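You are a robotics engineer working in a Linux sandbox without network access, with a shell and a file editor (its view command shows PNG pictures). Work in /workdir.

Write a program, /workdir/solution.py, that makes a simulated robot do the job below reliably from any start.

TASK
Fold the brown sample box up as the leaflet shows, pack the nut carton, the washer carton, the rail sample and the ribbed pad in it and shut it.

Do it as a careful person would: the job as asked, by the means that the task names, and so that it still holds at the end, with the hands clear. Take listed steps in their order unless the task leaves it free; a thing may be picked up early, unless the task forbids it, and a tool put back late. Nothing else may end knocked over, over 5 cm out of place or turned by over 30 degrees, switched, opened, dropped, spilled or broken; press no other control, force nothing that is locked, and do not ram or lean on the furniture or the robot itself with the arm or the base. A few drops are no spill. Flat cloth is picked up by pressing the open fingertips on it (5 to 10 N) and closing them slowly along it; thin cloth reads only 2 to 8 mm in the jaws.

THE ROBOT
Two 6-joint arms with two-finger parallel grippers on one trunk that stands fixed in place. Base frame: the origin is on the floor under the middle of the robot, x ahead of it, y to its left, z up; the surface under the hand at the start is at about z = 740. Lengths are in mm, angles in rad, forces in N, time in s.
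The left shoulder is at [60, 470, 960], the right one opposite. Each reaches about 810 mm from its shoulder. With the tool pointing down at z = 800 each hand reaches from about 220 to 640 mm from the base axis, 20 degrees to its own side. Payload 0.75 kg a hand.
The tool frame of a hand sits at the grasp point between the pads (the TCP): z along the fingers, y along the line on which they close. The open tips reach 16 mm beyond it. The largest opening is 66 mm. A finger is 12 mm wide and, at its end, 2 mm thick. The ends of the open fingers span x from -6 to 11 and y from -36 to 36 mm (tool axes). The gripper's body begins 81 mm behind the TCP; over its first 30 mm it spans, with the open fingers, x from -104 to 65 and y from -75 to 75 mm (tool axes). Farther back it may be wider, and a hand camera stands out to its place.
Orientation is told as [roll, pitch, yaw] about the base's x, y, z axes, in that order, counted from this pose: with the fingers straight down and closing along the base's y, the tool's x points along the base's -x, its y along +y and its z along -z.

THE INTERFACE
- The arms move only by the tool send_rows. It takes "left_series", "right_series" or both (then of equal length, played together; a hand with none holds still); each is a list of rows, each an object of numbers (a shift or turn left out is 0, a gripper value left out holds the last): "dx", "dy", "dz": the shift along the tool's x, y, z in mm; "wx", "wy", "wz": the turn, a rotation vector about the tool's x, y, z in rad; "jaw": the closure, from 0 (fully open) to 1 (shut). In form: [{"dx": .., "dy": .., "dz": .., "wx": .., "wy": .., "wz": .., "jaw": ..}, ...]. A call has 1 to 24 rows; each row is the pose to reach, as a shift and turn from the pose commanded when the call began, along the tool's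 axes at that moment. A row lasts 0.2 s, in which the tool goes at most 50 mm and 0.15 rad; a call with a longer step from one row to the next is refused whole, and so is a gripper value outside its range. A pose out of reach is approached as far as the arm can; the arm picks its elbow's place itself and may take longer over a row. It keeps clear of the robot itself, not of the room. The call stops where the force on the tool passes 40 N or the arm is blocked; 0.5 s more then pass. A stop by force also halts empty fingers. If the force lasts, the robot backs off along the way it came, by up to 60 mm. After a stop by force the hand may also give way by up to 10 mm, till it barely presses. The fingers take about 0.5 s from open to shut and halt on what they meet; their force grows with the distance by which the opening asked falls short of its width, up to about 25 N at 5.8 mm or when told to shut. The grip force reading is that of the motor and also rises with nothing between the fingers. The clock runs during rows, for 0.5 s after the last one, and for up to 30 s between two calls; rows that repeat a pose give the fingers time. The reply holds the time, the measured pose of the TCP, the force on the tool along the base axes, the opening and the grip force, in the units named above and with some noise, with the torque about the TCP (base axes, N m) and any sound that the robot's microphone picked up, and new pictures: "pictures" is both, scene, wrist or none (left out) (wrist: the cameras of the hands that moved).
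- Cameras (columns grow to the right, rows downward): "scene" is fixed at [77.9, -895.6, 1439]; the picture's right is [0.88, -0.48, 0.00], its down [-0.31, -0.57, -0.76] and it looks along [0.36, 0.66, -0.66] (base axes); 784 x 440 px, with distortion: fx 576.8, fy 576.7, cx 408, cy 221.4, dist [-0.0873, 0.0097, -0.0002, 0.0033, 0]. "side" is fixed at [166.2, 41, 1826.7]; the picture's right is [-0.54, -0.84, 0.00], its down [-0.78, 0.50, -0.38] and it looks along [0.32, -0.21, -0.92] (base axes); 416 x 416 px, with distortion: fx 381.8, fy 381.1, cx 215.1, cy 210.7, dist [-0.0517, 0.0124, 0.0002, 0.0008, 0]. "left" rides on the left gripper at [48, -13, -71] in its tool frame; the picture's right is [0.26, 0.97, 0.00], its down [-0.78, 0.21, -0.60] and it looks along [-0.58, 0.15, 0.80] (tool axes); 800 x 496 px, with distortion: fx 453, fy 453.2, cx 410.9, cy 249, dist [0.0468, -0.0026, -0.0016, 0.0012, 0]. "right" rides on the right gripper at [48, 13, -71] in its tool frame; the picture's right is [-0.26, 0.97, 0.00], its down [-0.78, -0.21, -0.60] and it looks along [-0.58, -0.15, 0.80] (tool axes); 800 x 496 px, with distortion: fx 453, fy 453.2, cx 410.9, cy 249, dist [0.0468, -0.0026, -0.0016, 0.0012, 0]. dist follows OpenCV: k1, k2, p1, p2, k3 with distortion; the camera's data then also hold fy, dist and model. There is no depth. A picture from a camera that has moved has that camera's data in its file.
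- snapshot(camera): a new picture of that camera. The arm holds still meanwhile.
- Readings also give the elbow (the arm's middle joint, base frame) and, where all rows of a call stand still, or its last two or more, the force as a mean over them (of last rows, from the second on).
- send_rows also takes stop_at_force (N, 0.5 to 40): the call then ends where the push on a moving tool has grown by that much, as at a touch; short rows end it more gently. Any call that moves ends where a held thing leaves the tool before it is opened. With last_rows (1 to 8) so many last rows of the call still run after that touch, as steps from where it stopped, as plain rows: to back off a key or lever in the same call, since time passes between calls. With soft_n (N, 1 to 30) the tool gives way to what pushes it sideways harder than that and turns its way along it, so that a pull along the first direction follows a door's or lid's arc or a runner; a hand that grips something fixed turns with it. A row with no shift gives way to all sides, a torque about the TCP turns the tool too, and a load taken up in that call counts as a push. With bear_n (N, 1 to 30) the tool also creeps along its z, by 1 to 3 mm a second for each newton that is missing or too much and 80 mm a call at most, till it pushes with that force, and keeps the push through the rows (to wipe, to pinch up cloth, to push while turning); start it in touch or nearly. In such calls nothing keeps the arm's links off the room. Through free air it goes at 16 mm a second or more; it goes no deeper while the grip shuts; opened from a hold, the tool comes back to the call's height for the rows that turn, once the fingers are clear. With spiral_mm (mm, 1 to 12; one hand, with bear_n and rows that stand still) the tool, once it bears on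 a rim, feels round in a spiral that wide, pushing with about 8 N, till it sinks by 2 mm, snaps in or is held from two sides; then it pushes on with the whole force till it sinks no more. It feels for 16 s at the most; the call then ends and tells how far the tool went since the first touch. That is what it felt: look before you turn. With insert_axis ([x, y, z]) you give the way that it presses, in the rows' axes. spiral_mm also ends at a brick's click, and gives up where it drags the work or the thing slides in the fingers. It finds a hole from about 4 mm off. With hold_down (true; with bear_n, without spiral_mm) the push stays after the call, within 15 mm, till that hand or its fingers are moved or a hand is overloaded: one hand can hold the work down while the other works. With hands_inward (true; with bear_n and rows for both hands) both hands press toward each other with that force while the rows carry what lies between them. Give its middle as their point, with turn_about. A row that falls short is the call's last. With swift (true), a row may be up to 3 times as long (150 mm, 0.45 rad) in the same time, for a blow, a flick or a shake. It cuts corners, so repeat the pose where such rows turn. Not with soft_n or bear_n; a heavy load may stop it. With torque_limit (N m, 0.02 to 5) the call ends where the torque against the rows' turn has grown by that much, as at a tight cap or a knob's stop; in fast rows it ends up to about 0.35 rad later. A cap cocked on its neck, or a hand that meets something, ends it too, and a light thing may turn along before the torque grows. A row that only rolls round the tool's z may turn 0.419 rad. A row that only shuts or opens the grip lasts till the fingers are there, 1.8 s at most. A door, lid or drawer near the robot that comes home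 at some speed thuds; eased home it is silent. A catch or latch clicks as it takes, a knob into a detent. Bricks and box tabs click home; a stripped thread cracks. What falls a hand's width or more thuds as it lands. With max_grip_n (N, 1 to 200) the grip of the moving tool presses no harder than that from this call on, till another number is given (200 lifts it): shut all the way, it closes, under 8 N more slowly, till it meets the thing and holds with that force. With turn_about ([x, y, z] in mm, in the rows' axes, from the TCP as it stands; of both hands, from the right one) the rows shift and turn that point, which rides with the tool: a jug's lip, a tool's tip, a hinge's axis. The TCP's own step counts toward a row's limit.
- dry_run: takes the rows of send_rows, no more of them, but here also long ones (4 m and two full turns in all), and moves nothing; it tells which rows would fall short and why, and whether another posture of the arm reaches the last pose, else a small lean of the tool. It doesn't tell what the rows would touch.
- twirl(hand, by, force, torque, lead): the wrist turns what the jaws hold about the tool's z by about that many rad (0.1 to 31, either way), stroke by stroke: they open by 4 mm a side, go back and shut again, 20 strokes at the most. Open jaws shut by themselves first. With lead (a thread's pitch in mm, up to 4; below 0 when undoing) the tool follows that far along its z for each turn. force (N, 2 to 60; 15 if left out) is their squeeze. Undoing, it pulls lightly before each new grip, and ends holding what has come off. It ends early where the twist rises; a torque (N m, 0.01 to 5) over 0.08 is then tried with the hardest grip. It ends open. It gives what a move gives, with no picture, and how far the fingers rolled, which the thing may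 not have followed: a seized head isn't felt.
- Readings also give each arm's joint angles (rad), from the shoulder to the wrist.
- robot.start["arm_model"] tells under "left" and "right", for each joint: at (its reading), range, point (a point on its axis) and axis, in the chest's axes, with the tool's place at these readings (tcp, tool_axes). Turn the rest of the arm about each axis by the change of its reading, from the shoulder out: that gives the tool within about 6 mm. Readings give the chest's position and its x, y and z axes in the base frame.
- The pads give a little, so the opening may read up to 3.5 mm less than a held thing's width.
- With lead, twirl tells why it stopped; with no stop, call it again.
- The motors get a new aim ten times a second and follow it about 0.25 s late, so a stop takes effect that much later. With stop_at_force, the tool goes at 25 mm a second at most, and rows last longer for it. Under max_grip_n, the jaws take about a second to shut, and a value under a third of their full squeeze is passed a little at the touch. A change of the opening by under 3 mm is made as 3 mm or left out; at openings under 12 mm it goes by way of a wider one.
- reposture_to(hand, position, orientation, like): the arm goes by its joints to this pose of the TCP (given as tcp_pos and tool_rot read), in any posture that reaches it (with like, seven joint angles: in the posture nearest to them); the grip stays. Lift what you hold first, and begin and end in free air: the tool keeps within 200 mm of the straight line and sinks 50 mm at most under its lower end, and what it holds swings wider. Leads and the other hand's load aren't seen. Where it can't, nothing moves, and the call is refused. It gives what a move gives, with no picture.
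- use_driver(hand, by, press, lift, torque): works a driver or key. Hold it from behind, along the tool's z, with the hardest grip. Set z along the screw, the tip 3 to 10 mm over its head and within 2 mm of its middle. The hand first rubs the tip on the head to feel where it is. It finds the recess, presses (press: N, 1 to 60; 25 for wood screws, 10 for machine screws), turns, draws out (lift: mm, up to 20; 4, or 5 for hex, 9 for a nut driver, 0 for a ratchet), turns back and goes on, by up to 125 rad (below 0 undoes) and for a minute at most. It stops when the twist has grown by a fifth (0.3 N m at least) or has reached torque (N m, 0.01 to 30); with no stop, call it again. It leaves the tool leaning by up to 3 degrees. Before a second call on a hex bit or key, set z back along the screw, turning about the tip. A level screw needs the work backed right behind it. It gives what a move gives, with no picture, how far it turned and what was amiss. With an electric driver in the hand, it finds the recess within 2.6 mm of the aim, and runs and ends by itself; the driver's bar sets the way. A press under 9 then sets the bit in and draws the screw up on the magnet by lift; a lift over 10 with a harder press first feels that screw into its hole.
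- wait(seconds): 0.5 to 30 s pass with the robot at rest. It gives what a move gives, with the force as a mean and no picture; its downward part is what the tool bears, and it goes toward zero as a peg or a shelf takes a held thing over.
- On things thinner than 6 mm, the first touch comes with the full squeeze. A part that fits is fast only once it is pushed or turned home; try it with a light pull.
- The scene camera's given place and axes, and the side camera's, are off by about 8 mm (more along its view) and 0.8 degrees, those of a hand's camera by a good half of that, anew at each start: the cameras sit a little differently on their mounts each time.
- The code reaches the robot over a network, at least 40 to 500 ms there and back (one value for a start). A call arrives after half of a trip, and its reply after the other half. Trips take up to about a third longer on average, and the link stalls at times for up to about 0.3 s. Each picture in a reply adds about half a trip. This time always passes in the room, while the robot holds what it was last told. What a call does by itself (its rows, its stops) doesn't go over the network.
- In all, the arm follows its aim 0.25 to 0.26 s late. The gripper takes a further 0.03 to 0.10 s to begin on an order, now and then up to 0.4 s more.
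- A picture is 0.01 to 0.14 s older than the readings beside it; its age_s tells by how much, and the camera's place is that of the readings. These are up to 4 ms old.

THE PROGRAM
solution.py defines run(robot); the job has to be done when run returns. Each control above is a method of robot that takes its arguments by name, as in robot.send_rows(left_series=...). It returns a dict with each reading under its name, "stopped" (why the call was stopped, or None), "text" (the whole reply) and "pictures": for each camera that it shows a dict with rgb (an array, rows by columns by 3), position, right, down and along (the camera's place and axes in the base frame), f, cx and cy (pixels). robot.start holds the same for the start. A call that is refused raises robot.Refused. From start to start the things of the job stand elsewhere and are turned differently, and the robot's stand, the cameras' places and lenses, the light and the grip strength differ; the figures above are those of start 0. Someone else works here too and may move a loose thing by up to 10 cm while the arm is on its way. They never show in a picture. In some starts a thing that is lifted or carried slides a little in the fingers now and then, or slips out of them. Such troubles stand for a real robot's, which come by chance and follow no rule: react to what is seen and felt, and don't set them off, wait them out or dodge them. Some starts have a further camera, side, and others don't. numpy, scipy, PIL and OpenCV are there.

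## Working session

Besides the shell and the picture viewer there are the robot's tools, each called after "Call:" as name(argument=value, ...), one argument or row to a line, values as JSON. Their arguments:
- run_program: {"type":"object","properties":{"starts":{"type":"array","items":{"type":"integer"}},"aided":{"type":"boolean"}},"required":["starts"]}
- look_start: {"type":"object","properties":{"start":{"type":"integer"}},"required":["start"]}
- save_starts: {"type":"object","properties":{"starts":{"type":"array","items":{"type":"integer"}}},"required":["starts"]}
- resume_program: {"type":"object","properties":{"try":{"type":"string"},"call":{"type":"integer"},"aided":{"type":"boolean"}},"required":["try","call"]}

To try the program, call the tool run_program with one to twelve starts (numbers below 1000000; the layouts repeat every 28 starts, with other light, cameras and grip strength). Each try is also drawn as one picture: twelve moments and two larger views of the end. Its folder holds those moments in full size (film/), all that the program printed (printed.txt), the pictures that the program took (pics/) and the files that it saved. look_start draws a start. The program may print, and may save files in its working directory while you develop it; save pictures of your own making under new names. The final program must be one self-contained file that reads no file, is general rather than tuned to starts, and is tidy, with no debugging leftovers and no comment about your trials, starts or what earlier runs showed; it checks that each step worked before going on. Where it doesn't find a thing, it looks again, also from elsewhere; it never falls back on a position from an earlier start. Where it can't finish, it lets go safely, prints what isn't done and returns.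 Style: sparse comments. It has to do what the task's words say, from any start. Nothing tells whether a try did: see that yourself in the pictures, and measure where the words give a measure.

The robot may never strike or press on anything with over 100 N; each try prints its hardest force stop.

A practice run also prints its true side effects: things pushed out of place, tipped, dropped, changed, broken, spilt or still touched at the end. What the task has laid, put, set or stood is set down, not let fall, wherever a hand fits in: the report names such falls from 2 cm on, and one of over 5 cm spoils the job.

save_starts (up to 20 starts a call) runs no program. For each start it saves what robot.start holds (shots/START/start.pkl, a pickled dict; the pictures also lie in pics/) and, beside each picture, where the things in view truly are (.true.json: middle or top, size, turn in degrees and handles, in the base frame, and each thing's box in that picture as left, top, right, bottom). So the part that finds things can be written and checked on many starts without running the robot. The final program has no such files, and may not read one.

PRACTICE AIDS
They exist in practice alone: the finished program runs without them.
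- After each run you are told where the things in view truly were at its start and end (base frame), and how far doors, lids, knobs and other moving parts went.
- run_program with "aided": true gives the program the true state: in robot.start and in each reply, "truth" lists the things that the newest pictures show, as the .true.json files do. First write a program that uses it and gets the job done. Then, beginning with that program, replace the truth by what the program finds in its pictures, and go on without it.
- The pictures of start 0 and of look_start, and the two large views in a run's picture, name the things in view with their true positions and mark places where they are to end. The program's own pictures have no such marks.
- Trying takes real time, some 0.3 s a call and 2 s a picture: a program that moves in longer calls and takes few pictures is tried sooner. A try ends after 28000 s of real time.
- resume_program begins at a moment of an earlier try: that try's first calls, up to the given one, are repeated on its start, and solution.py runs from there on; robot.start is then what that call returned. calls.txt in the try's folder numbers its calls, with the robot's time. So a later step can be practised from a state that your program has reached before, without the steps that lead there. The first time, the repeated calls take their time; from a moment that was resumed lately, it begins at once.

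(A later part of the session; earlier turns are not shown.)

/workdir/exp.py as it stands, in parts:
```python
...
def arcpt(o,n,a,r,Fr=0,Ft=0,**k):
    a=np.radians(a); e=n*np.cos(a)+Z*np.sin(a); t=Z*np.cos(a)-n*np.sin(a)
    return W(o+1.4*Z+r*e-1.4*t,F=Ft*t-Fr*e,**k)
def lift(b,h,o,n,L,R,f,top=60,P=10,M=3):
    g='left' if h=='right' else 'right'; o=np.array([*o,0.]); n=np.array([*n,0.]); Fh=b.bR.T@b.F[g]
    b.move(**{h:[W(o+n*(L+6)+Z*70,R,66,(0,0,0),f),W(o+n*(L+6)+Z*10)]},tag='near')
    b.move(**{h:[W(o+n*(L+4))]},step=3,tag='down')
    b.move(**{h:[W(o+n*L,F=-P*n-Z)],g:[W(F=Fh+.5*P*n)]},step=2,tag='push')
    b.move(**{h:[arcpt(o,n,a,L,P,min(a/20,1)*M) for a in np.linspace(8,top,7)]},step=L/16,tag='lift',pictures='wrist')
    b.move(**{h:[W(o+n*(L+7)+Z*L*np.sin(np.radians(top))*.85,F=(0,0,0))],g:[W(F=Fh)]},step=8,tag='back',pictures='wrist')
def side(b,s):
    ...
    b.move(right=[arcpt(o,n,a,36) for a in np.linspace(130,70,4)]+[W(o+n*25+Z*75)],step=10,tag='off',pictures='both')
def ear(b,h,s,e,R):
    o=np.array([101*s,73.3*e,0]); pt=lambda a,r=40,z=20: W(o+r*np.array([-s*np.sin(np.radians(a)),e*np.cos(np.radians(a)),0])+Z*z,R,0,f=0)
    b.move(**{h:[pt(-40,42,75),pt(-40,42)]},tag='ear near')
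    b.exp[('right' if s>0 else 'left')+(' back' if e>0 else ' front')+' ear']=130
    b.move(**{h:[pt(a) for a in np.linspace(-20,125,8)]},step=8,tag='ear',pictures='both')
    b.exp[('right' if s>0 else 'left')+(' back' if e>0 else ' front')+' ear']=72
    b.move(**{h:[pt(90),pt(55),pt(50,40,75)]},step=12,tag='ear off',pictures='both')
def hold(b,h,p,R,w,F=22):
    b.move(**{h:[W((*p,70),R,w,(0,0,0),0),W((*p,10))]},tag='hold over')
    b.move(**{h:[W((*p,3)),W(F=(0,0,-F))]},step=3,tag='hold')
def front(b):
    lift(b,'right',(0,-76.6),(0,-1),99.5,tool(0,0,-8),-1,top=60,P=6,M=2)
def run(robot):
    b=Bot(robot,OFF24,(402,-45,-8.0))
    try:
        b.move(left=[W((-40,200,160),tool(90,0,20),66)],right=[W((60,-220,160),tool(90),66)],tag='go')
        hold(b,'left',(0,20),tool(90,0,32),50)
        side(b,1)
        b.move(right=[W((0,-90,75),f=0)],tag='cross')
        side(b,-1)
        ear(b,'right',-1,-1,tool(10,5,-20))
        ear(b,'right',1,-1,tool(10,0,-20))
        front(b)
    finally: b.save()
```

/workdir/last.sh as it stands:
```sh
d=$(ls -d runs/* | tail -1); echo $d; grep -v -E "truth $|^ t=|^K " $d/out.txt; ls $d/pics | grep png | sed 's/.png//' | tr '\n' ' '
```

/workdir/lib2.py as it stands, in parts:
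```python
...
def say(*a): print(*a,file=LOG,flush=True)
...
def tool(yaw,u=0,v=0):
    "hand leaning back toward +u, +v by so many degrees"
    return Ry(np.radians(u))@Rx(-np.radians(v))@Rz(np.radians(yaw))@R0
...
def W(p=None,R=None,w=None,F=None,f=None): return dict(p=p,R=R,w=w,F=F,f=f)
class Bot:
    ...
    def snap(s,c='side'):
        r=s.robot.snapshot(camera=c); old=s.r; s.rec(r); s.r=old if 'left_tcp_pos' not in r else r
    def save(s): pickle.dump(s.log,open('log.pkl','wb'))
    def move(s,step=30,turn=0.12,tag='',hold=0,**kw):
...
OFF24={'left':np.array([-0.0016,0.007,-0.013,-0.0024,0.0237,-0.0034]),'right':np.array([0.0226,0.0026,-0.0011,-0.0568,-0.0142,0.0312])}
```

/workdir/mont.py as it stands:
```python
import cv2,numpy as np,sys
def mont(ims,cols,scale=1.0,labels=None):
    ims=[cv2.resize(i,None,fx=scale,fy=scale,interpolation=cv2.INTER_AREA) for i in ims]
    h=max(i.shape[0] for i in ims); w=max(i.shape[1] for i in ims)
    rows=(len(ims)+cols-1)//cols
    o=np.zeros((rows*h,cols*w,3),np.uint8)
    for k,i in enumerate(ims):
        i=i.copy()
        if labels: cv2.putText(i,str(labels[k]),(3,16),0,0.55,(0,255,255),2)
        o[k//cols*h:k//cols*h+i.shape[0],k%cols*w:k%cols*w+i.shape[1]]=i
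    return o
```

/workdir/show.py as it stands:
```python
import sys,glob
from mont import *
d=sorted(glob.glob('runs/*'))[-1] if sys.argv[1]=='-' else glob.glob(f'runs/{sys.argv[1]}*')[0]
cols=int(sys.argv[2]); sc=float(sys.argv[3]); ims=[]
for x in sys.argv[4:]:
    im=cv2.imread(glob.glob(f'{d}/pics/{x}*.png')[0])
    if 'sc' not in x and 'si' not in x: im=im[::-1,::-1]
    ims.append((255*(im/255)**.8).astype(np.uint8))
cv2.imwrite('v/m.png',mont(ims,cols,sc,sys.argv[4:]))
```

```bash
cd /workdir; sh last.sh
```

```text
runs/018_start24
go t=3.9 l at [-41.  199.3 159.1] lag [-1.  -0.7 -0.9] 0.2deg F [ 1. -0.  3.] w 66.0
go t=3.9 r at [  59.  -219.1  157.6] lag [-1.   0.9 -2.4] 0.5deg F [-2. -1.  3.] w 66.0
      truth box [402.0, -45.0, 741.0] -8.0 tilt 0
hold over t=7.0 l at [-0.6 19.5  8.8] lag [-0.6 -0.5 -1.2] 0.4deg F [-9.  8.  4.] w 49.0
hold t=9.9 l at [-0.6 19.7  1.4] lag [-0.6 -0.3 -1.6] 1.3deg F [-1.  0. 20.] w 48.8
near t=12.7 r at [149.9  -4.6   8. ] lag [-1.   0.4 -1.7] 0.5deg F [3. 1. 4.] w 66.0
down t=14.2 r at [149.5  -5.1   0.8] lag [1. 0. 1.] 0.5deg F [-3. -5.  9.] w 65.4
push t=15.9 l at [-0.4 19.6  1.7] lag [-0.4 -0.4 -1.4] 1.8deg F [-11.   4.  26.] w 49.6
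push t=15.9 r at [143.8  -2.8   2.2] lag [-1.1  2.2  2.7] 1.2deg F [25. 11. -5.] w 66.0
      truth box [401.0, -45.0, 741.0] -8.0 tilt 0, right side=1
lift t=20.8 r at [118.3  -4.3  43.8] lag [-3.5  0.8  1.8] 1.3deg F [17.  8.  2.] w 66.0
      truth box [400.0, -45.0, 741.0] -8.0 tilt 0, right side=63
back t=22.5 l at [-1.4 18.9  1.3] lag [-1.4 -1.1 -1.8] 2.1deg F [-7.  4. 22.] w 49.2
back t=22.5 r at [152.1  -5.9  33.6] lag [ 0.2 -0.7 -2.1] 0.3deg F [-14. -12.   3.] w 66.0
      truth right side=29
under t=27.1 r at [123.2 -42.   25.1] lag [ 2.9 -1.7 -2.9] 0.4deg F [16. 13. -8.] w 66.0
      truth right side=53
over t=30.7 r at [ 73.3 -41.3  25.4] lag [ 7.5 -1.1  4.6] 0.8deg F [8. 3. 7.] w 66.0
      truth right side=136, right front ear=-2, right back ear=-2
off t=34.3 r at [120.1 -39.8  72.5] lag [-1.2  0.4 -2.4] 0.4deg F [ 0.  2. -6.] w 66.0
      truth right side=71, right front ear=-1, right back ear=-1
cross t=36.1 r at [  0.1 -89.   76.9] lag [0.1 1.  1.9] 0.4deg F [ 8.  7. -4.] w 66.0
near t=38.3 r at [-152.2   -4.9   10.2] lag [-1.3  0.3  0.3] 0.5deg F [0. 2. 4.] w 66.0
down t=39.8 r at [-149.5   -5.8    1.7] lag [-0.6 -0.3  1.7] 0.9deg F [-5. -9.  5.] w 66.0
push t=41.4 l at [-1.5 18.8  1. ] lag [-1.5 -1.2 -2.1] 2.1deg F [ 7. -1. 22.] w 48.6
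push t=41.4 r at [-145.2   -4.7    1.8] lag [-0.3  0.8  2.1] 1.1deg F [-17. -11.  12.] w 66.0
lift t=46.3 r at [-111.7   -5.4   47.9] lag [10.  -0.4  6. ] 1.7deg F [-8.  1.  2.] w 66.0
      truth box [401.0, -45.0, 741.0] -8.0 tilt 0, left side=73
back t=48.0 l at [-0.1 18.9  1.6] lag [-0.1 -1.1 -1.5] 1.9deg F [-6.  4. 22.] w 50.6
back t=48.0 r at [-151.1   -4.    37.6] lag [0.8 1.1 2. ] 0.3deg F [ 3.  9. -4.] w 66.0
      truth left side=35
under t=52.6 r at [-123.7  -39.4   26.7] lag [-3.4  0.8 -1.3] 0.6deg F [-3.  2. -9.] w 66.0
      truth left side=54
over t=56.2 r at [-70.8 -38.6  24.3] lag [-5.   2.   3.8] 1.1deg F [-12. -14.  16.] w 66.0
      truth left side=141, left front ear=-12, left back ear=-12
off t=60.0 r at [-121.6  -39.9   76.3] lag [-0.3  0.1  1.6] 0.6deg F [ 2.  5. -6.] w 66.0
      truth left side=73, left front ear=-5, left back ear=-5
ear near t=64.0 r at [-130.9 -105.6   23.9] lag [-2.9 -0.1  3.9] 0.6deg F [-4. -6. 14.] w 0.0
      truth left side=69
ear t=68.0 r at [-75.4 -55.2  16.3] lag [-7.2 -4.9 -3.6] 1.7deg F [ -8. -10.   6.] w 0.0
      truth box [424.0, -28.0, 743.0] -3.0 tilt 1, left front ear=17, left side=108, back wall=1, front wall=-4, wall top=2, inner wall=2
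ear off t=71.2 r at [-70.1 -98.2  77.2] lag [0.2 0.8 2.2] 0.3deg F [-1.  1. -7.] w 0.0
      truth box [424.0, -28.0, 741.0] -3.0 tilt 0, left front ear=4, back wall=0, left side=73, front wall=-0, wall top=-0
ear near t=74.0 r at [ 127.7 -105.7   19.5] lag [-0.3 -0.2 -0.6] 0.4deg F [2. 1. 4.] w 0.0
ear t=78.0 r at [ 67.4 -49.6  18.9] lag [-0.8  0.7 -1.1] 0.2deg F [-7. -7.  3.] w 0.0
ear off t=81.3 r at [ 69.4 -97.7  75.2] lag [-0.9  1.3  0.2] 0.4deg F [ 1.  1. -7.] w 0.0
near t=83.3 r at [  -1.2 -181.7   10.7] lag [-1.1  0.3  0.8] 0.4deg F [1. 1. 3.] w 65.8
      truth box [424.0, -29.0, 741.0] -3.0 tilt 0
down t=84.8 r at [  -0.5 -179.3    0.2] lag [-0.3  0.8  0.2] 0.6deg F [-6. -7.  6.] w 66.0
push t=86.3 l at [18.2 37.   1.7] lag [18.2 17.  -1.3] 2.2deg F [ 6.  7. 23.] w 50.8
push t=86.3 r at [  -8.5 -164.5    0.5] lag [-8.6 11.5  1.1] 1.2deg F [-4. -6.  4.] w 66.0
lift t=91.2 r at [ -10.9 -117.2   83.7] lag [-10.7  10.1  -2.4] 1.5deg F [-7. -8.  0.] w 65.8
back t=93.8 l at [18.  36.9  1.6] lag [18.  16.9 -1.4] 2.2deg F [ 0.  5. 23.] w 50.8
back t=93.8 r at [   0.3 -181.8   75.3] lag [0.3 1.2 2.4] 0.6deg F [ 9.  8. -4.] w 65.8
000_left 000_right 000_scene 000_side 009_right 011_left 011_right 014_right 014_scene 015_right 015_scene 021_right 023_left 023_right 026_right 026_scene 027_right 027_scene 029_right 029_scene 030_right 030_scene 032_right 032_scene 033_right 033_scene 038_right 039_left 039_right 
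```

```bash
cd /workdir; python3 show.py - 2 0.8 027_right 029_right 029_scene 030_scene; cp v/m.png v/a.png; ls runs/018*/film | head -20
```

```text
00_0s.png
01_13s.png
02_21s.png
03_31s.png
04_40s.png
05_46s.png
06_56s.png
07_60s.png
08_71s.png
09_81s.png
10_86s.png
11_94s.png
```

View /workdir/v/m.png

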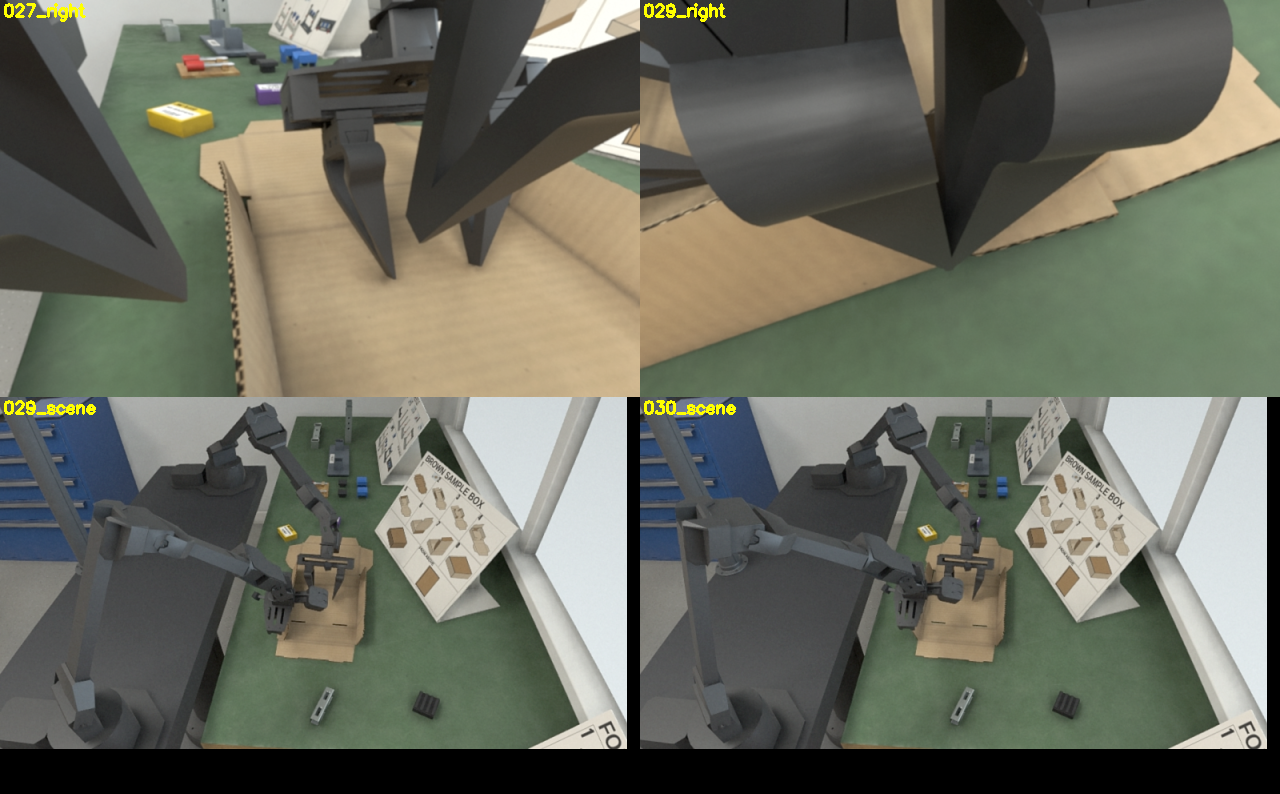

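```bash
cd /workdir; python3 - <<'E'
s=open('exp.py').read()
i=s.index("def ear("); j=s.index("def hold(")
s=s[:i]+'''def ear(b,h,s,e,R,f):
    nm=('right' if s>0 else 'left')+(' back' if e>0 else ' front')+' ear'
    o=np.array([100*s,73.3*e,0])
    def pt(a,r=42,z=13,F=0):
        a=np.radians(a); d=np.array([-s*np.sin(a),e*np.cos(a),0]); t=np.array([-s*np.cos(a),-e*np.sin(a),0]); return W(o+r*d+Z*z-t*4*abs(np.sin(a)),R,66,F*t,f)
    b.move(**{h:[pt(-32,47,70),pt(-32,47)]},tag='ear near')
    b.exp[nm]=45
    b.move(**{h:[pt(a,F=a/30) for a in np.linspace(0,45,4)]},step=7,tag='ear45',pictures='wrist')
    b.exp[nm]=90
    b.move(**{h:[pt(a,F=2) for a in np.linspace(60,90,3)]},step=7,tag='ear90',pictures='wrist')
    b.exp[nm]=130
    b.move(**{h:[pt(a,F=3) for a in np.linspace(105,135,3)]},step=7,tag='ear',pictures='both')
    b.exp[nm]=72
    b.move(**{h:[pt(90),pt(50),pt(50,50,75)]},step=12,tag='ear off',pictures='both')
'''+s[j:]
s=s.replace("ear(b,'right',-1,-1,tool(10,5,-20))","ear(b,'right',-1,-1,tool(90,-3,-30),1)").replace("ear(b,'right',1,-1,tool(10,0,-20))","ear(b,'right',1,-1,tool(90,3,-30),-1)")
s=s.replace("        front(b)\n","        front(b)\n        b.snap('side')\n")
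open('exp.py','w').write(s)
E
cat lib2.py exp.py > solution.py; python3 fake.py 24 ear45 ear | grep -E "^ear"
```

```text
ear45 r:finger+/left front ear=-1
ear90 r:finger+/left front ear=-1
ear r:finger+/left front ear=-5
ear45 r:finger-/right front ear=-1
ear90 r:finger-/right front ear=-1
ear r:finger-/right front ear=-5
```

Call:
run_program(
  starts=[24],
  aided=true,
)

```text
start 24: the program ran to its end; ended at 102 s after 36 calls; force stops 0; side effects: sb box is still touched; picture: runs/019_start24/film.png
truly, at the start (base frame, mm): brown sample box middle [402.0, -45.0, 741.0], turned -8.0 degrees; nut carton middle [432.0, 356.0, 749.0], turned 172.0 degrees; brown sample box inside top [402.0, -43.0, 743.0], turned -8.0 degrees; washer carton middle [293.0, 285.0, 749.0], turned -59.0 degrees; rail sample middle [441.0, -330.0, 750.0], turned -111.0 degrees; ribbed pad middle [659.0, -319.0, 749.0], turned 154.0 degrees; brown sample box left front ear middle [268.0, -130.0, 741.0], turned to -0.0 degrees (shut 90.0, open 0.0); brown sample box front wall middle [388.0, -145.0, 741.0], turned to -0.0 degrees (shut 90.0, open 0.0); brown sample box wall top middle [384.0, -172.0, 741.0], turned to -0.0 degrees (shut 90.0, open 0.0); brown sample box inner wall middle [381.0, -198.0, 741.0], turned to 0.0 degrees (shut 90.0, open 0.0); brown sample box left side middle [282.0, -28.0, 741.0], turned to 0.0 degrees (shut 90.0, open 0.0); brown sample box left back ear middle [296.0, 71.0, 741.0], turned to 0.0 degrees (shut 90.0, open 0.0); brown sample box right front ear middle [507.0, -162.0, 741.0], turned to -0.0 degrees (shut 90.0, open 0.0); brown sample box left lid wing middle [319.0, 168.0, 741.0], turned to 0.0 degrees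 (shut 90.0, open 0.0); brown sample box right side middle [521.0, -61.0, 741.0], turned to 0.0 degrees (shut 90.0, open 0.0); brown sample box back wall middle [415.0, 55.0, 741.0], turned to -0.0 degrees (shut 90.0, open 0.0)
truly, at the end (base frame, mm): brown sample box middle [402.0, -44.0, 741.0], turned -8.0 degrees; nut carton middle [432.0, 356.0, 749.0], turned 172.0 degrees; brown sample box inside top [402.0, -43.0, 743.0], turned -8.0 degrees; washer carton middle [293.0, 285.0, 749.0], turned -59.0 degrees; rail sample middle [441.0, -330.0, 750.0], turned -111.0 degrees; ribbed pad middle [659.0, -319.0, 749.0], turned 154.0 degrees; brown sample box back wall middle [415.0, 55.0, 741.0], turned to 0.1 degrees (shut 90.0, open 0.0); brown sample box inner wall middle [381.0, -198.0, 742.0], turned to -1.0 degrees (shut 90.0, open 0.0); brown sample box wall top middle [385.0, -171.0, 743.0], turned to -1.0 degrees (shut 90.0, open 0.0); brown sample box front wall middle [388.0, -144.0, 742.0], turned to 1.3 degrees (shut 90.0, open 0.0); brown sample box left side middle [297.0, -30.0, 764.0], turned to 68.4 degrees (shut 90.0, open 0.0); brown sample box right side middle [510.0, -59.0, 762.0], turned to 58.7 degrees (shut 90.0, open 0.0); brown sample box left front ear middle [313.0, -112.0, 774.0], turned to 78.4 degrees (shut 90.0, open 0.0); brown sample box right front ear middle [475.0, -138.0, 776.0], turned to 70.3 degrees (shut 90.0, open 0.0); brown sample box left back ear middle [309.0, 69.0, 763.0], turned to -4.5 degrees (shut 90.0, open 0.0); brown sample box right back ear middle [524.0, 40.0, 762.0], turned to -1.0 degrees (shut 90.0, open 0.0)
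truly, parts that move: brown sample box left front ear turns from 90 (shut) to 0 (open) degrees: -0 at the start, -11.5 to 151.8 on the way, 78.4 at the end; brown sample box front wall turns from 90 (shut) to 0 (open) degrees: -0 at the start, -0 to 1.3 on the way, 1.3 at the end; brown sample box wall top turns from 90 (shut) to 0 (open) degrees: -0 at the start, -1 to -0 on the way, -1 at the end; brown sample box inner wall turns from 90 (shut) to 0 (open) degrees: 0 at the start, -1 to 0 on the way, -1 at the end; brown sample box left side turns from 90 (shut) to 0 (open) degrees: 0 at the start, 0 to 141.3 on the way, 68.4 at the end; brown sample box left back ear turns from 90 (shut) to 0 (open) degrees: 0 at the start, -11.5 to 0.1 on the way, -4.5 at the end; brown sample box right front ear turns from 90 (shut) to 0 (open) degrees: -0 at the start, -1.8 to 137.3 on the way, 70.3 at the end; brown sample box left lid wing turns from 90 (shut) to 0 (open) degrees: 0 at the start, 0 to 0 on the way, 0 at the end
```

```bash
cd /workdir; sh last.sh | sed -n '/ear near/,$p'
```

```text
ear near t=62.5 r at [-126.2 -112.4   14.7] lag [ 0.5 -0.1  2. ] 0.7deg F [1. 1. 1.] w 66.0
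ear45 t=65.2 r at [ -72.9 -103.2   13.5] lag [-0.6  1.5  0.4] 0.5deg F [-7. -5.  4.] w 66.0
      truth left front ear=47, left side=79
ear90 t=67.3 r at [-59.9 -75.1  13.5] lag [-1.9  1.9  0.4] 0.6deg F [-5. -7.  3.] w 66.0
      truth left front ear=96, left side=73
ear t=69.4 r at [-77. -41.  13.] lag [-8.7  4.7 -0.4] 0.7deg F [-4. -7.  4.] w 66.0
      truth left front ear=152, left side=68
ear off t=72.8 r at [ -62.9 -106.1   77.6] lag [0.8 1.6 2.7] 0.5deg F [ 1.  0. -7.] w 66.0
      truth left front ear=78
ear near t=75.2 r at [ 121.2 -112.8    8.8] lag [-5.5 -0.9 -3.7] 1.1deg F [-7. -5.  4.] w 66.0
ear45 t=78.0 r at [  70.7 -101.4   15.2] lag [-1.6  3.3  2.2] 0.6deg F [10.  4. -6.] w 66.0
      truth right front ear=53, right side=79
ear90 t=80.1 r at [ 54.9 -73.8  12.6] lag [-3.1  3.3 -0.3] 0.5deg F [-5. -6.  4.] w 66.0
      truth right front ear=94, right side=69
ear t=82.2 r at [ 70.  -44.1  13.2] lag [1.7 1.7 0.1] 0.4deg F [-9. -8.  3.] w 66.0
      truth right front ear=137, right side=58
ear off t=85.6 r at [  62.9 -106.9   76.3] lag [-0.8  0.9  1.4] 0.5deg F [ 7.  7. -6.] w 66.0
      truth right front ear=70, right side=59
near t=90.6 r at [  -1.4 -181.8   10.6] lag [-1.4  0.3  0.8] 0.4deg F [1. 2. 3.] w 66.0
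down t=92.2 r at [-1.100e+00 -1.797e+02  1.000e-01] lag [-1.1  0.4  0.1] 0.6deg F [-6. -6.  5.] w 66.0
push t=93.5 l at [ 0.1 20.   1.3] lag [ 0.1 -0.  -1.8] 1.8deg F [ 3.  0. 23.] w 51.2
push t=93.5 r at [  -0.8 -176.4    0.3] lag [-0.4 -0.3  0.4] 1.0deg F [ -7. -17.   8.] w 66.0
lift t=98.5 r at [  -9.9 -117.1   83.1] lag [-10.   10.3  -3. ] 1.5deg F [-6. -8.  1.] w 66.0
      truth box [402.0, -44.0, 741.0] -8.0 tilt 0, front wall=1, wall top=-1, inner wall=-1
back t=101.0 l at [ 0.2 20.1  1.3] lag [ 0.2  0.1 -1.8] 1.7deg F [-6.  4. 24.] w 51.2
back t=101.0 r at [-1.000e-01 -1.812e+02  7.600e+01] lag [-0.1  1.8  3.1] 0.6deg F [ 8.  7. -3.] w 66.0
000_left 000_right 000_scene 000_side 009_right 011_left 011_right 014_right 014_scene 015_right 015_scene 021_right 023_left 023_right 026_right 026_scene 027_right 027_scene 029_right 030_right 032_right 032_scene 033_right 033_scene 035_right 037_right 038_right 038_scene 039_right 039_scene 044_right 046_left 046_right 047_side 
```

```bash
cd /workdir; cp exp.py exp_a.py; python3 - <<'E'
s=open('exp.py').read()
i=s.index("def run(robot)")
s=s[:i]+'''def run(robot):
    b=Bot(robot,OFF24,(402,-45,-8.0))
    try:
        b.move(left=[W((-40,200,160),tool(90,0,20),66)],right=[W((0,-220,100),tool(0),66)],tag='go')
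        hold(b,'left',(0,20),tool(90,0,32),50)
        for lean,D,P,st in ((8,1,6,6),(8,4,4,2),(8,4,6,6),(8,4,9,2),(25,4,4,2),(25,4,7,2),(3,4,6,2)):
            say('---',lean,D,P,st); R=tool(0,0,-lean)
            b.move(right=[W((0,-182,20),R,66,(0,0,0),-1),W((0,-181,8))],tag='near')
            b.move(right=[W((0,-180,0)),W(F=(0,0,-D))],step=3,tag='down')
            b.move(right=[W((0,-176,0),F=(0,P,-D/2))],step=2,tag='push',pictures='wrist')
            b.move(right=[W((0,-176,2),F=(0,P,1)),W((0,-175,12))],step=st,tag='lift',pictures='wrist')
            b.move(right=[W((0,-186,12),F=(0,0,0)),W((0,-186,25)),W((0,-150,25),tool(0,0,-8)),W((0,-150,3)),W(F=(0,0,-4)),W(F=(0,0,0)),W((0,-150,25))],step=10,tag='flat',pictures='wrist')
    finally: b.save()
'''
open('exp.py','w').write(s)
E
cat lib2.py exp.py > solution.py; python3 fake.py 24 | grep -v finger
```

```text
(no output)
```

Call:
run_program(
  starts=[24],
  aided=true,
)

```text
start 24: the program ran to its end; ended at 90 s after 38 calls; force stops 0; side effects: sb box is still touched; picture: runs/020_start24/film.png
truly, at the start (base frame, mm): brown sample box middle [402.0, -45.0, 741.0], turned -8.0 degrees; nut carton middle [432.0, 356.0, 749.0], turned 172.0 degrees; brown sample box inside top [402.0, -43.0, 743.0], turned -8.0 degrees; washer carton middle [293.0, 285.0, 749.0], turned -59.0 degrees; rail sample middle [441.0, -330.0, 750.0], turned -111.0 degrees; ribbed pad middle [659.0, -319.0, 749.0], turned 154.0 degrees; brown sample box left front ear middle [268.0, -130.0, 741.0], turned to -0.0 degrees (shut 90.0, open 0.0); brown sample box front wall middle [388.0, -145.0, 741.0], turned to -0.0 degrees (shut 90.0, open 0.0); brown sample box wall top middle [384.0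, -172.0, 741.0], turned to -0.0 degrees (shut 90.0, open 0.0); brown sample box inner wall middle [381.0, -198.0, 741.0], turned to 0.0 degrees (shut 90.0, open 0.0); brown sample box left side middle [282.0, -28.0, 741.0], turned to 0.0 degrees (shut 90.0, open 0.0); brown sample box left back ear middle [296.0, 71.0, 741.0], turned to 0.0 degrees (shut 90.0, open 0.0); brown sample box right front ear middle [507.0, -162.0, 741.0], turned to -0.0 degrees (shut 90.0, open 0.0); brown sample box left lid wing middle [319.0, 168.0, 741.0], turned to 0.0 degrees (shut 90.0, open 0.0); brown sample box right side middle [521.0, -61.0, 741.0], turned to 0.0 degrees (shut 90.0, open 0.0); brown sample box back wall middle [415.0, 55.0, 741.0], turned to -0.0 degrees (shut 90.0, open 0.0)
truly, at the end (base frame, mm): brown sample box middle [404.0, -42.0, 741.0], turned -7.0 degrees; nut carton middle [432.0, 356.0, 749.0], turned 172.0 degrees; brown sample box inside top [405.0, -40.0, 743.0], turned -7.0 degrees; washer carton middle [293.0, 285.0, 749.0], turned -59.0 degrees; rail sample middle [441.0, -330.0, 750.0], turned -111.0 degrees; ribbed pad middle [659.0, -319.0, 749.0], turned 154.0 degrees; brown sample box wall top middle [388.0, -169.0, 742.0], turned to -0.1 degrees (shut 90.0, open 0.0); brown sample box front wall middle [392.0, -142.0, 741.0], turned to -0.0 degrees (shut 90.0, open 0.0); brown sample box inner wall middle [385.0, -195.0, 742.0], turned to 0.1 degrees (shut 90.0, open 0.0); brown sample box back wall middle [417.0, 58.0, 741.0], turned to 0.1 degrees (shut 90.0, open 0.0); brown sample box right side middle [524.0, -57.0, 742.0], turned to 0.1 degrees (shut 90.0, open 0.0); brown sample box left side middle [285.0, -26.0, 742.0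], turned to 0.1 degrees (shut 90.0, open 0.0); brown sample box left front ear middle [272.0, -128.0, 742.0], turned to -0.0 degrees (shut 90.0, open 0.0); brown sample box right front ear middle [511.0, -158.0, 742.0], turned to -0.0 degrees (shut 90.0, open 0.0); brown sample box right back ear middle [536.0, 43.0, 742.0], turned to 0.1 degrees (shut 90.0, open 0.0); brown sample box left back ear middle [297.0, 73.0, 742.0], turned to 0.1 degrees (shut 90.0, open 0.0)
truly, parts that move: brown sample box left front ear turns from 90 (shut) to 0 (open) degrees: -0 at the start, -0 to -0 on the way, -0 at the end; brown sample box front wall turns from 90 (shut) to 0 (open) degrees: -0 at the start, -0 to 4.9 on the way, -0 at the end; brown sample box wall top turns from 90 (shut) to 0 (open) degrees: -0 at the start, -0.1 to 4 on the way, -0.1 at the end; brown sample box inner wall turns from 90 (shut) to 0 (open) degrees: 0 at the start, 0 to 3.5 on the way, 0.1 at the end; brown sample box left side turns from 90 (shut) to 0 (open) degrees: 0 at the start, 0 to 0.1 on the way, 0.1 at the end; brown sample box left back ear turns from 90 (shut) to 0 (open) degrees: 0 at the start, 0 to 0.1 on the way, 0.1 at the end; brown sample box right front ear turns from 90 (shut) to 0 (open) degrees: -0 at the start, -0 to -0 on the way, -0 at the end; brown sample box left lid wing turns from 90 (shut) to 0 (open) degrees: 0 at the start, 0 to 0 on the way, 0 at the end
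```

```bash
cd /workdir; sh last.sh | grep -v -E "^(near|flat|go|hold)"
```

```text
runs/020_start24
      truth box [402.0, -45.0, 741.0] -8.0 tilt 0
--- 8 1 6 6
down t=12.7 r at [  -0.6 -179.6    0.2] lag [-0.6  0.4  0.2] 0.3deg F [-4. -5.  7.] w 66.0
push t=14.0 r at [-1.300e+00 -1.764e+02  1.000e-01] lag [-0.9 -0.5  0.3] 0.9deg F [ -7. -16.   7.] w 66.0
lift t=15.5 r at [  -0.7 -174.6   11. ] lag [-0.2  0.4 -0.6] 1.1deg F [ 3. -5. -7.] w 66.0
      truth box [403.0, -44.0, 741.0] -8.0 tilt 0, inner wall=2, wall top=3, front wall=4
      truth wall top=-0, front wall=-0, inner wall=0
--- 8 4 4 2
down t=23.4 r at [  -0.7 -180.1    0. ] lag [-0.6 -0.1  0. ] 0.3deg F [-2. -4. 11.] w 66.0
push t=24.8 r at [  -1.5 -175.5    0.2] lag [-0.9  0.4  0.4] 1.1deg F [ -8. -13.   8.] w 66.0
lift t=27.1 r at [  -0.8 -173.7   11.8] lag [-0.2  1.2  0.2] 1.2deg F [ 5. -3. -8.] w 66.0
      truth box [403.0, -43.0, 741.0] -7.0 tilt 0, inner wall=2, wall top=3, front wall=4
      truth wall top=-0, front wall=-0, inner wall=0
--- 8 4 6 6
down t=34.8 r at [  -1.5 -178.9    0. ] lag [-1.3  1.1  0.1] 0.5deg F [-2. -4. 10.] w 66.0
push t=36.1 r at [-2.500e+00 -1.745e+02 -1.000e-01] lag [-2.1  1.5  0.2] 1.0deg F [ -7. -16.   8.] w 66.0
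lift t=37.6 r at [  -2.3 -173.9   12. ] lag [-1.7  1.1  0.3] 1.2deg F [ 2. -5. -7.] w 66.0
      truth inner wall=2, wall top=3, front wall=4
      truth wall top=-0, front wall=-0, inner wall=0
--- 8 4 9 2
down t=45.6 r at [-9.000e-01 -1.793e+02  1.000e-01] lag [-0.7  0.7  0.2] 0.5deg F [-2. -4. 10.] w 66.0
push t=47.1 r at [  -2.7 -174.2    0.3] lag [-2.2  1.8  0.7] 1.2deg F [ -5. -17.   8.] w 66.0
lift t=49.4 r at [  -2.6 -173.5   10.7] lag [-1.7  1.5 -0.9] 1.7deg F [ -1. -12.  -7.] w 66.0
      truth box [404.0, -42.0, 741.0] -7.0 tilt 0, inner wall=3, wall top=3, front wall=3
      truth wall top=-0, front wall=-0, inner wall=0
--- 25 4 4 2
down t=57.9 r at [-1.000e-01 -1.785e+02  6.000e-01] lag [-0.   1.3  0.7] 0.3deg F [-2. -2.  8.] w 65.8
push t=59.2 r at [  -0.5 -174.3    0.8] lag [-0.2  1.7  0.9] 0.6deg F [-3. -7.  4.] w 66.0
lift t=61.5 r at [  -0.3 -172.9   14.3] lag [0.3 2.  2.6] 1.1deg F [ 1. -4. -8.] w 66.0
      truth inner wall=3, wall top=3, front wall=5
      truth wall top=-0, front wall=-0, inner wall=0
--- 25 4 7 2
down t=69.4 r at [   0.5 -178.3    0.6] lag [0.5 1.5 0.7] 0.3deg F [-1. -4.  8.] w 65.8
push t=70.8 r at [  -2.1 -173.7    1. ] lag [-1.5  2.2  1.2] 1.1deg F [ -6. -12.   5.] w 66.0
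lift t=73.0 r at [  -1.3 -172.1   14.4] lag [-0.6  2.7  2.8] 1.4deg F [ 1. -7. -8.] w 66.0
      truth inner wall=4, wall top=4, front wall=4
      truth wall top=-0, front wall=-0, inner wall=0
--- 3 4 6 2
down t=81.0 r at [  -1.2 -180.1   -0.4] lag [-0.9 -0.1 -0.3] 0.5deg F [-2. -3. 10.] w 66.0
push t=82.4 r at [-2.900e+00 -1.732e+02 -1.000e-01] lag [-2.6  2.7  0.2] 1.0deg F [ -5. -14.   7.] w 66.0
lift t=84.7 r at [  -2.5 -172.7   11.7] lag [-1.8  2.3  0. ] 1.3deg F [ 0. -6. -7.] w 66.0
      truth inner wall=2, wall top=3, front wall=4
      truth wall top=-0, front wall=-0, inner wall=0
000_left 000_right 000_scene 000_side 008_right 009_right 010_right 014_right 015_right 017_right 021_right 022_right 023_right 027_right 028_right 030_right 034_right 035_right 037_right 041_right 042_right 044_right 048_right 049_right 051_right 
```

```bash
cd /workdir; cp exp_a.py exp.py; python3 - <<'E'
s=open('exp.py').read()
i=s.index("def front(")
s=s[:i]+'''def curl(a,b_,c,back=0):
    d=lambda x:np.array([0,-np.cos(np.radians(x)),np.sin(np.radians(x))])
    return np.array([0,-76.6,1.4])+48*d(a)+6.9*d(a+b_)+(44.6-back)*d(a+b_+c)-1.4*d(a+b_+c+90)
def setexp(b,a,c): b.exp.update({'front wall':a,'wall top':c/2,'inner wall':c/2})
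def front(b):
    R=tool(0,0,-12)
    b.move(right=[W((0,-183,75),R,66,(0,0,0),-1),W((0,-182,8))],tag='near')
    b.move(right=[W((0,-180,0)),W(F=(0,0,-3))],step=3,tag='down')
    b.move(right=[W((0,-176,0),F=(0,6,-1.5))],step=2,tag='push')
    P=[curl(12*t,30*t,30*t) for t in np.linspace(.1,1,8)]; ch=lambda p:(np.array([0,-76.6,0])-p)/np.linalg.norm(np.array([0,-76.6,0])-p)
    b.move(right=[W(p,F=5*ch(p)+Z*.5) for p in P[:4]],step=5,tag='lift',pictures='wrist')
    b.move(right=[W(p,F=5*ch(p)+Z*.5) for p in P[4:]],step=5,tag='lift',pictures='wrist')
    b.move(right=[W((0,-185,50),F=(0,0,0))],step=10,tag='back',pictures='wrist')
    b.move(right=[W((0,-185,5),tool(0,0,-25)),W((0,-170,4))],step=10,tag='under',pictures='wrist')
    setexp(b,50,45)
    b.move(right=[W(curl(50*t,10+14*t,10+11*t,18)-[0,2,0]) for t in np.linspace(.15,1,6)],step=10,tag='up',pictures='wrist')
    setexp(b,92,25)
    b.move(right=[W((0,-98,46)),W((0,-85,40)),W((0,-75,38),F=(0,5,0))],step=8,tag='up90',pictures='both')
    setexp(b,45,25)
    b.move(right=[W((0,-110,40),F=(0,0,0)),W((0,-160,60)),W((0,-215,75))],step=15,tag='back',pictures='both')
    R=tool(0,0,-28)
    b.move(right=[W((0,-160,62),R,42,f=1),W((0,-140,55))],step=15,tag='near2',pictures='wrist')
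    setexp(b,90,25)
    b.move(right=[W((0,-110,50)),W((0,-90,45)),W((0,-80,45),F=(0,3,0))],step=8,tag='up2',pictures='wrist')
    setexp(b,90,85)
    b.move(right=[W((0,-76,58)),W((0,-62,59),F=(0,3,-1)),W((0,-42,55),F=(0,2,-3))],step=5,tag='wipe',pictures='both')
    setexp(b,90,130)
    b.move(right=[W((0,-39,42),tool(0,0,-18)),W((0,-42,28),tool(0,0,-8),38,F=(0,0,-3))],step=5,tag='down2',pictures='both')
    setexp(b,90,160)
    b.move(right=[W((0,-52,16),tool(0,0,0),28,F=(0,0,-2))],step=5,tag='down3',pictures='both')
    setexp(b,90,180)
    b.move(right=[W((0,-73,14),w=10,F=(0,0,0),f=0),W(w=0)],step=5,tag='pinch',hold=3,pictures='both')
    b.move(right=[W(w=40),W((0,-73,90))],step=15,tag='open',pictures='both')
def run(robot):
    b=Bot(robot,OFF24,(402,-45,-8.0))
    try:
        b.move(left=[W((-40,200,160),tool(90,0,20),66)],right=[W((60,-220,160),tool(90),66)],tag='go')
        hold(b,'left',(0,20),tool(90,0,32),50)
        side(b,1)
        b.move(right=[W((0,-90,75),f=0)],tag='cross')
        side(b,-1)
        ear(b,'right',-1,-1,tool(90,-3,-30),1)
        ear(b,'right',1,-1,tool(90,3,-30),-1)
        b.move(left=[W(F=(0,0,0)),W((0,20,12)),W((0,55,12)),W((0,55,3)),W(F=(0,0,-22))],step=6,tag='rehold')
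        front(b)
        b.snap('side')
    finally: b.save()
'''
open('exp.py','w').write(s)
E
cat lib2.py exp.py > solution.py; python3 fake.py 24 up90 up2 wipe down2 | sed -n '/ear r:finger-/,$p'
```

```text
ear r:finger-/right front ear=-5
down r:finger-/inner wall=4
push r:finger-/inner wall=-0
under r:finger-/inner wall=1
up r:finger-/inner wall=2
up90 r:finger-/front wall=-1 r:finger-/wall top=4
up2 r:finger+/front wall=1 r:finger+/wall top=1 r:finger+/inner wall=2
wipe r:finger+/inner wall=-1 r:finger-/front wall=1
down2 r:finger+/inner wall=-1 r:finger-/front wall=2
down3 r:finger-/front wall=2 r:finger+/inner wall=3
pinch r:finger-/front wall=-2 r:finger+/inner wall=-2 r:finger-/wall top=-1 r:finger+/wall top=-1 r:finger-/inner wall=2 r:finger+/front wall=2
```

Call:
run_program(
  starts=[24],
  aided=true,
)

```text
start 24: the program ran to its end; ended at 136 s after 50 calls; force stops 0; side effects: sb box is still touched; picture: runs/021_start24/film.png
truly, at the start (base frame, mm): brown sample box middle [402.0, -45.0, 741.0], turned -8.0 degrees; nut carton middle [432.0, 356.0, 749.0], turned 172.0 degrees; brown sample box inside top [402.0, -43.0, 743.0], turned -8.0 degrees; washer carton middle [293.0, 285.0, 749.0], turned -59.0 degrees; rail sample middle [441.0, -330.0, 750.0], turned -111.0 degrees; ribbed pad middle [659.0, -319.0, 749.0], turned 154.0 degrees; brown sample box left front ear middle [268.0, -130.0, 741.0], turned to -0.0 degrees (shut 90.0, open 0.0); brown sample box front wall middle [388.0, -145.0, 741.0], turned to -0.0 degrees (shut 90.0, open 0.0); brown sample box wall top middle [384.0, -172.0, 741.0], turned to -0.0 degrees (shut 90.0, open 0.0); brown sample box inner wall middle [381.0, -198.0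, 741.0], turned to 0.0 degrees (shut 90.0, open 0.0); brown sample box left side middle [282.0, -28.0, 741.0], turned to 0.0 degrees (shut 90.0, open 0.0); brown sample box left back ear middle [296.0, 71.0, 741.0], turned to 0.0 degrees (shut 90.0, open 0.0); brown sample box right front ear middle [507.0, -162.0, 741.0], turned to -0.0 degrees (shut 90.0, open 0.0); brown sample box left lid wing middle [319.0, 168.0, 741.0], turned to 0.0 degrees (shut 90.0, open 0.0); brown sample box right side middle [521.0, -61.0, 741.0], turned to 0.0 degrees (shut 90.0, open 0.0); brown sample box back wall middle [415.0, 55.0, 741.0], turned to -0.0 degrees (shut 90.0, open 0.0)
truly, at the end (base frame, mm): brown sample box middle [403.0, -44.0, 741.0], turned -8.0 degrees; nut carton middle [432.0, 356.0, 749.0], turned 172.0 degrees; brown sample box inside top [403.0, -43.0, 743.0], turned -8.0 degrees; washer carton middle [293.0, 285.0, 749.0], turned -59.0 degrees; rail sample middle [441.0, -330.0, 750.0], turned -111.0 degrees; ribbed pad middle [659.0, -319.0, 749.0], turned 154.0 degrees; brown sample box back wall middle [417.0, 55.0, 741.0], turned to 0.2 degrees (shut 90.0, open 0.0); brown sample box left front ear middle [314.0, -112.0, 774.0], turned to 77.8 degrees (shut 90.0, open 0.0); brown sample box front wall middle [389.0, -144.0, 742.0], turned to -0.0 degrees (shut 90.0, open 0.0); brown sample box right front ear middle [476.0, -139.0, 776.0], turned to 70.2 degrees (shut 90.0, open 0.0); brown sample box left back ear middle [310.0, 70.0, 763.0], turned to -5.0 degrees (shut 90.0, open 0.0); brown sample box right back ear middle [525.0, 40.0, 762.0], turned to -1.0 degrees (shut 90.0, open 0.0); brown sample box wall top middle [385.0, -171.0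, 742.0], turned to -0.1 degrees (shut 90.0, open 0.0); brown sample box left side middle [298.0, -30.0, 764.0], turned to 68.4 degrees (shut 90.0, open 0.0); brown sample box right side middle [511.0, -60.0, 762.0], turned to 58.4 degrees (shut 90.0, open 0.0); brown sample box inner wall middle [381.0, -198.0, 742.0], turned to 0.1 degrees (shut 90.0, open 0.0)
truly, parts that move: brown sample box left front ear turns from 90 (shut) to 0 (open) degrees: -0 at the start, -12.7 to 151 on the way, 77.8 at the end; brown sample box front wall turns from 90 (shut) to 0 (open) degrees: -0 at the start, -0 to 9.9 on the way, -0 at the end; brown sample box wall top turns from 90 (shut) to 0 (open) degrees: -0 at the start, -0.1 to 9.6 on the way, -0.1 at the end; brown sample box inner wall turns from 90 (shut) to 0 (open) degrees: 0 at the start, 0 to 8.7 on the way, 0.1 at the end; brown sample box left side turns from 90 (shut) to 0 (open) degrees: 0 at the start, 0 to 141.8 on the way, 68.4 at the end; brown sample box left back ear turns from 90 (shut) to 0 (open) degrees: 0 at the start, -12.7 to 0.1 on the way, -5 at the end; brown sample box right front ear turns from 90 (shut) to 0 (open) degrees: -0 at the start, -2.6 to 137.2 on the way, 70.2 at the end; brown sample box left lid wing turns from 90 (shut) to 0 (open) degrees: 0 at the start, 0 to 0 on the way, 0 at the end
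```

```bash
cd /workdir; sh last.sh | sed -n '/rehold/,$p'
```

```text
rehold t=92.4 l at [ 0.2 54.4  1.4] lag [ 0.2 -0.6 -1.6] 1.1deg F [-4. -0. 23.] w 50.8
near t=97.3 r at [  -1.  -181.5    8.1] lag [-1.1  0.4  0.3] 0.4deg F [0. 0. 4.] w 66.0
down t=98.9 r at [  -0.7 -179.5   -0. ] lag [-0.6  0.5 -0. ] 0.3deg F [-3. -4.  8.] w 66.0
push t=100.4 r at [  -1.  -176.9    0.2] lag [-0.4 -0.9  0.4] 1.2deg F [ -8. -17.  10.] w 66.0
lift t=102.7 r at [  -0.9 -170.1   32.6] lag [-0.2 -2.  -0.3] 1.3deg F [-1. -9. -6.] w 66.0
      truth inner wall=9, wall top=10, front wall=10
lift t=105.2 r at [  -6.9 -135.2   57.8] lag [-6.7  8.5  0.4] 1.2deg F [-7. -6.  2.] w 66.0
      truth front wall=0, wall top=0, inner wall=0
back t=107.1 r at [  -1.  -182.2   52.2] lag [-0.9  2.7  2.5] 0.5deg F [ 7.  7. -4.] w 66.0
under t=109.2 r at [  -0.7 -174.3    3.1] lag [-0.1 -4.3 -0.9] 0.9deg F [-10. -12.  10.] w 66.0
      truth box [402.0, -44.0, 741.0] -8.0 tilt 0
up t=112.7 r at [  -0.5 -111.    70.1] lag [-0.3 -0.5 -1.4] 0.4deg F [-6. -7.  1.] w 66.0
      truth box [403.0, -44.0, 741.0] -8.0 tilt 0
up90 t=115.2 r at [-10. -65.  40.] lag [-10.    9.9   2.4] 0.8deg F [-5. -6.  3.] w 66.0
back t=118.4 r at [ 1.000e-01 -2.128e+02  7.780e+01] lag [0.2 2.  3.1] 0.7deg F [ 8.  5. -5.] w 66.0
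near2 t=120.4 r at [  -1.5 -139.9   55. ] lag [-1.6  0.1  0. ] 0.5deg F [-4. -5.  4.] w 42.0
up2 t=123.0 r at [ -6.1 -74.3  46.4] lag [-6.2  5.8  1.3] 0.4deg F [-5. -6.  3.] w 42.0
wipe t=126.2 r at [ -5.3 -40.1  52.1] lag [-5.2  1.8 -2.8] 0.5deg F [-6. -7.  2.] w 42.0
down2 t=128.2 r at [ -1.1 -43.1  23.5] lag [-1.2 -1.6 -4.4] 0.7deg F [-6. -8.  3.] w 39.0
down3 t=129.9 r at [ -0.4 -52.9  13.2] lag [-0.5 -0.9 -2.7] 0.2deg F [-7. -8.  2.] w 28.0
pinch t=132.3 r at [  0.4 -72.4  13.9] lag [ 0.4  0.6 -0.1] 0.2deg F [ 8. 11. -5.] w 0.0
open t=135.3 r at [  0.5 -73.3  89.7] lag [ 0.5 -0.3 -0.2] 0.3deg F [ 0.  1. -6.] w 40.0
000_left 000_right 000_scene 000_side 009_right 011_left 011_right 014_right 014_scene 015_right 015_scene 021_right 023_left 023_right 026_right 026_scene 027_right 027_scene 029_right 030_right 032_right 032_scene 033_right 033_scene 035_right 037_right 038_right 038_scene 039_right 039_scene 047_right 049_right 050_right 051_right 053_right 054_right 054_scene 055_right 055_scene 056_right 057_right 058_right 058_scene 059_right 059_scene 060_right 060_scene 061_right 061_scene 062_right 062_scene 063_side 
```

```bash
cd /workdir; python3 - <<'E'
s=open('exp.py').read()
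i=s.index("    R=tool(0,0,-12)"); j=s.index("    b.move(right=[W((0,-185,5)")
s=s[:i]+"    lift(b,'right',(0,-128),(0,-1),48,tool(0,0,-12),-1,top=70,P=10,M=1.5)\n"+s[j:]
s=s.replace("""    b.move(**{h:[W(o+n*(L+4))]},step=3,tag='down')
    b.move(**{h:[W(o+n*L,F=-P*n-Z)]""","""    b.move(**{h:[W(o+n*(L+4)),W(F=-3*Z)]},step=3,tag='down')
    b.move(**{h:[W(o+n*L,F=-P*n-2*Z)]""")
s=s.replace("""    b.move(**{h:[arcpt(o,n,a,L,P,min(a/20,1)*M) for a in np.linspace(8,top,7)]},step=L/16,tag='lift',pictures='wrist')""",
"""    for A in np.linspace(5,top,8).reshape(2,4): b.move(**{h:[arcpt(o,n,a,L,P,min(a/20,1)*M) for a in A]},step=L/12,tag='lift',pictures='wrist')""")
s=s.replace("M=3):","M=2):")
open('exp.py','w').write(s)
E
cat lib2.py exp.py > solution.py; python3 fake.py 24 | grep -v finger
```

```text
lift LR:stalk/rail=18
near r:rail/platform=12
lift r:rail/platform=16
back r:rail/platform=14
under r:rail/platform=7
```

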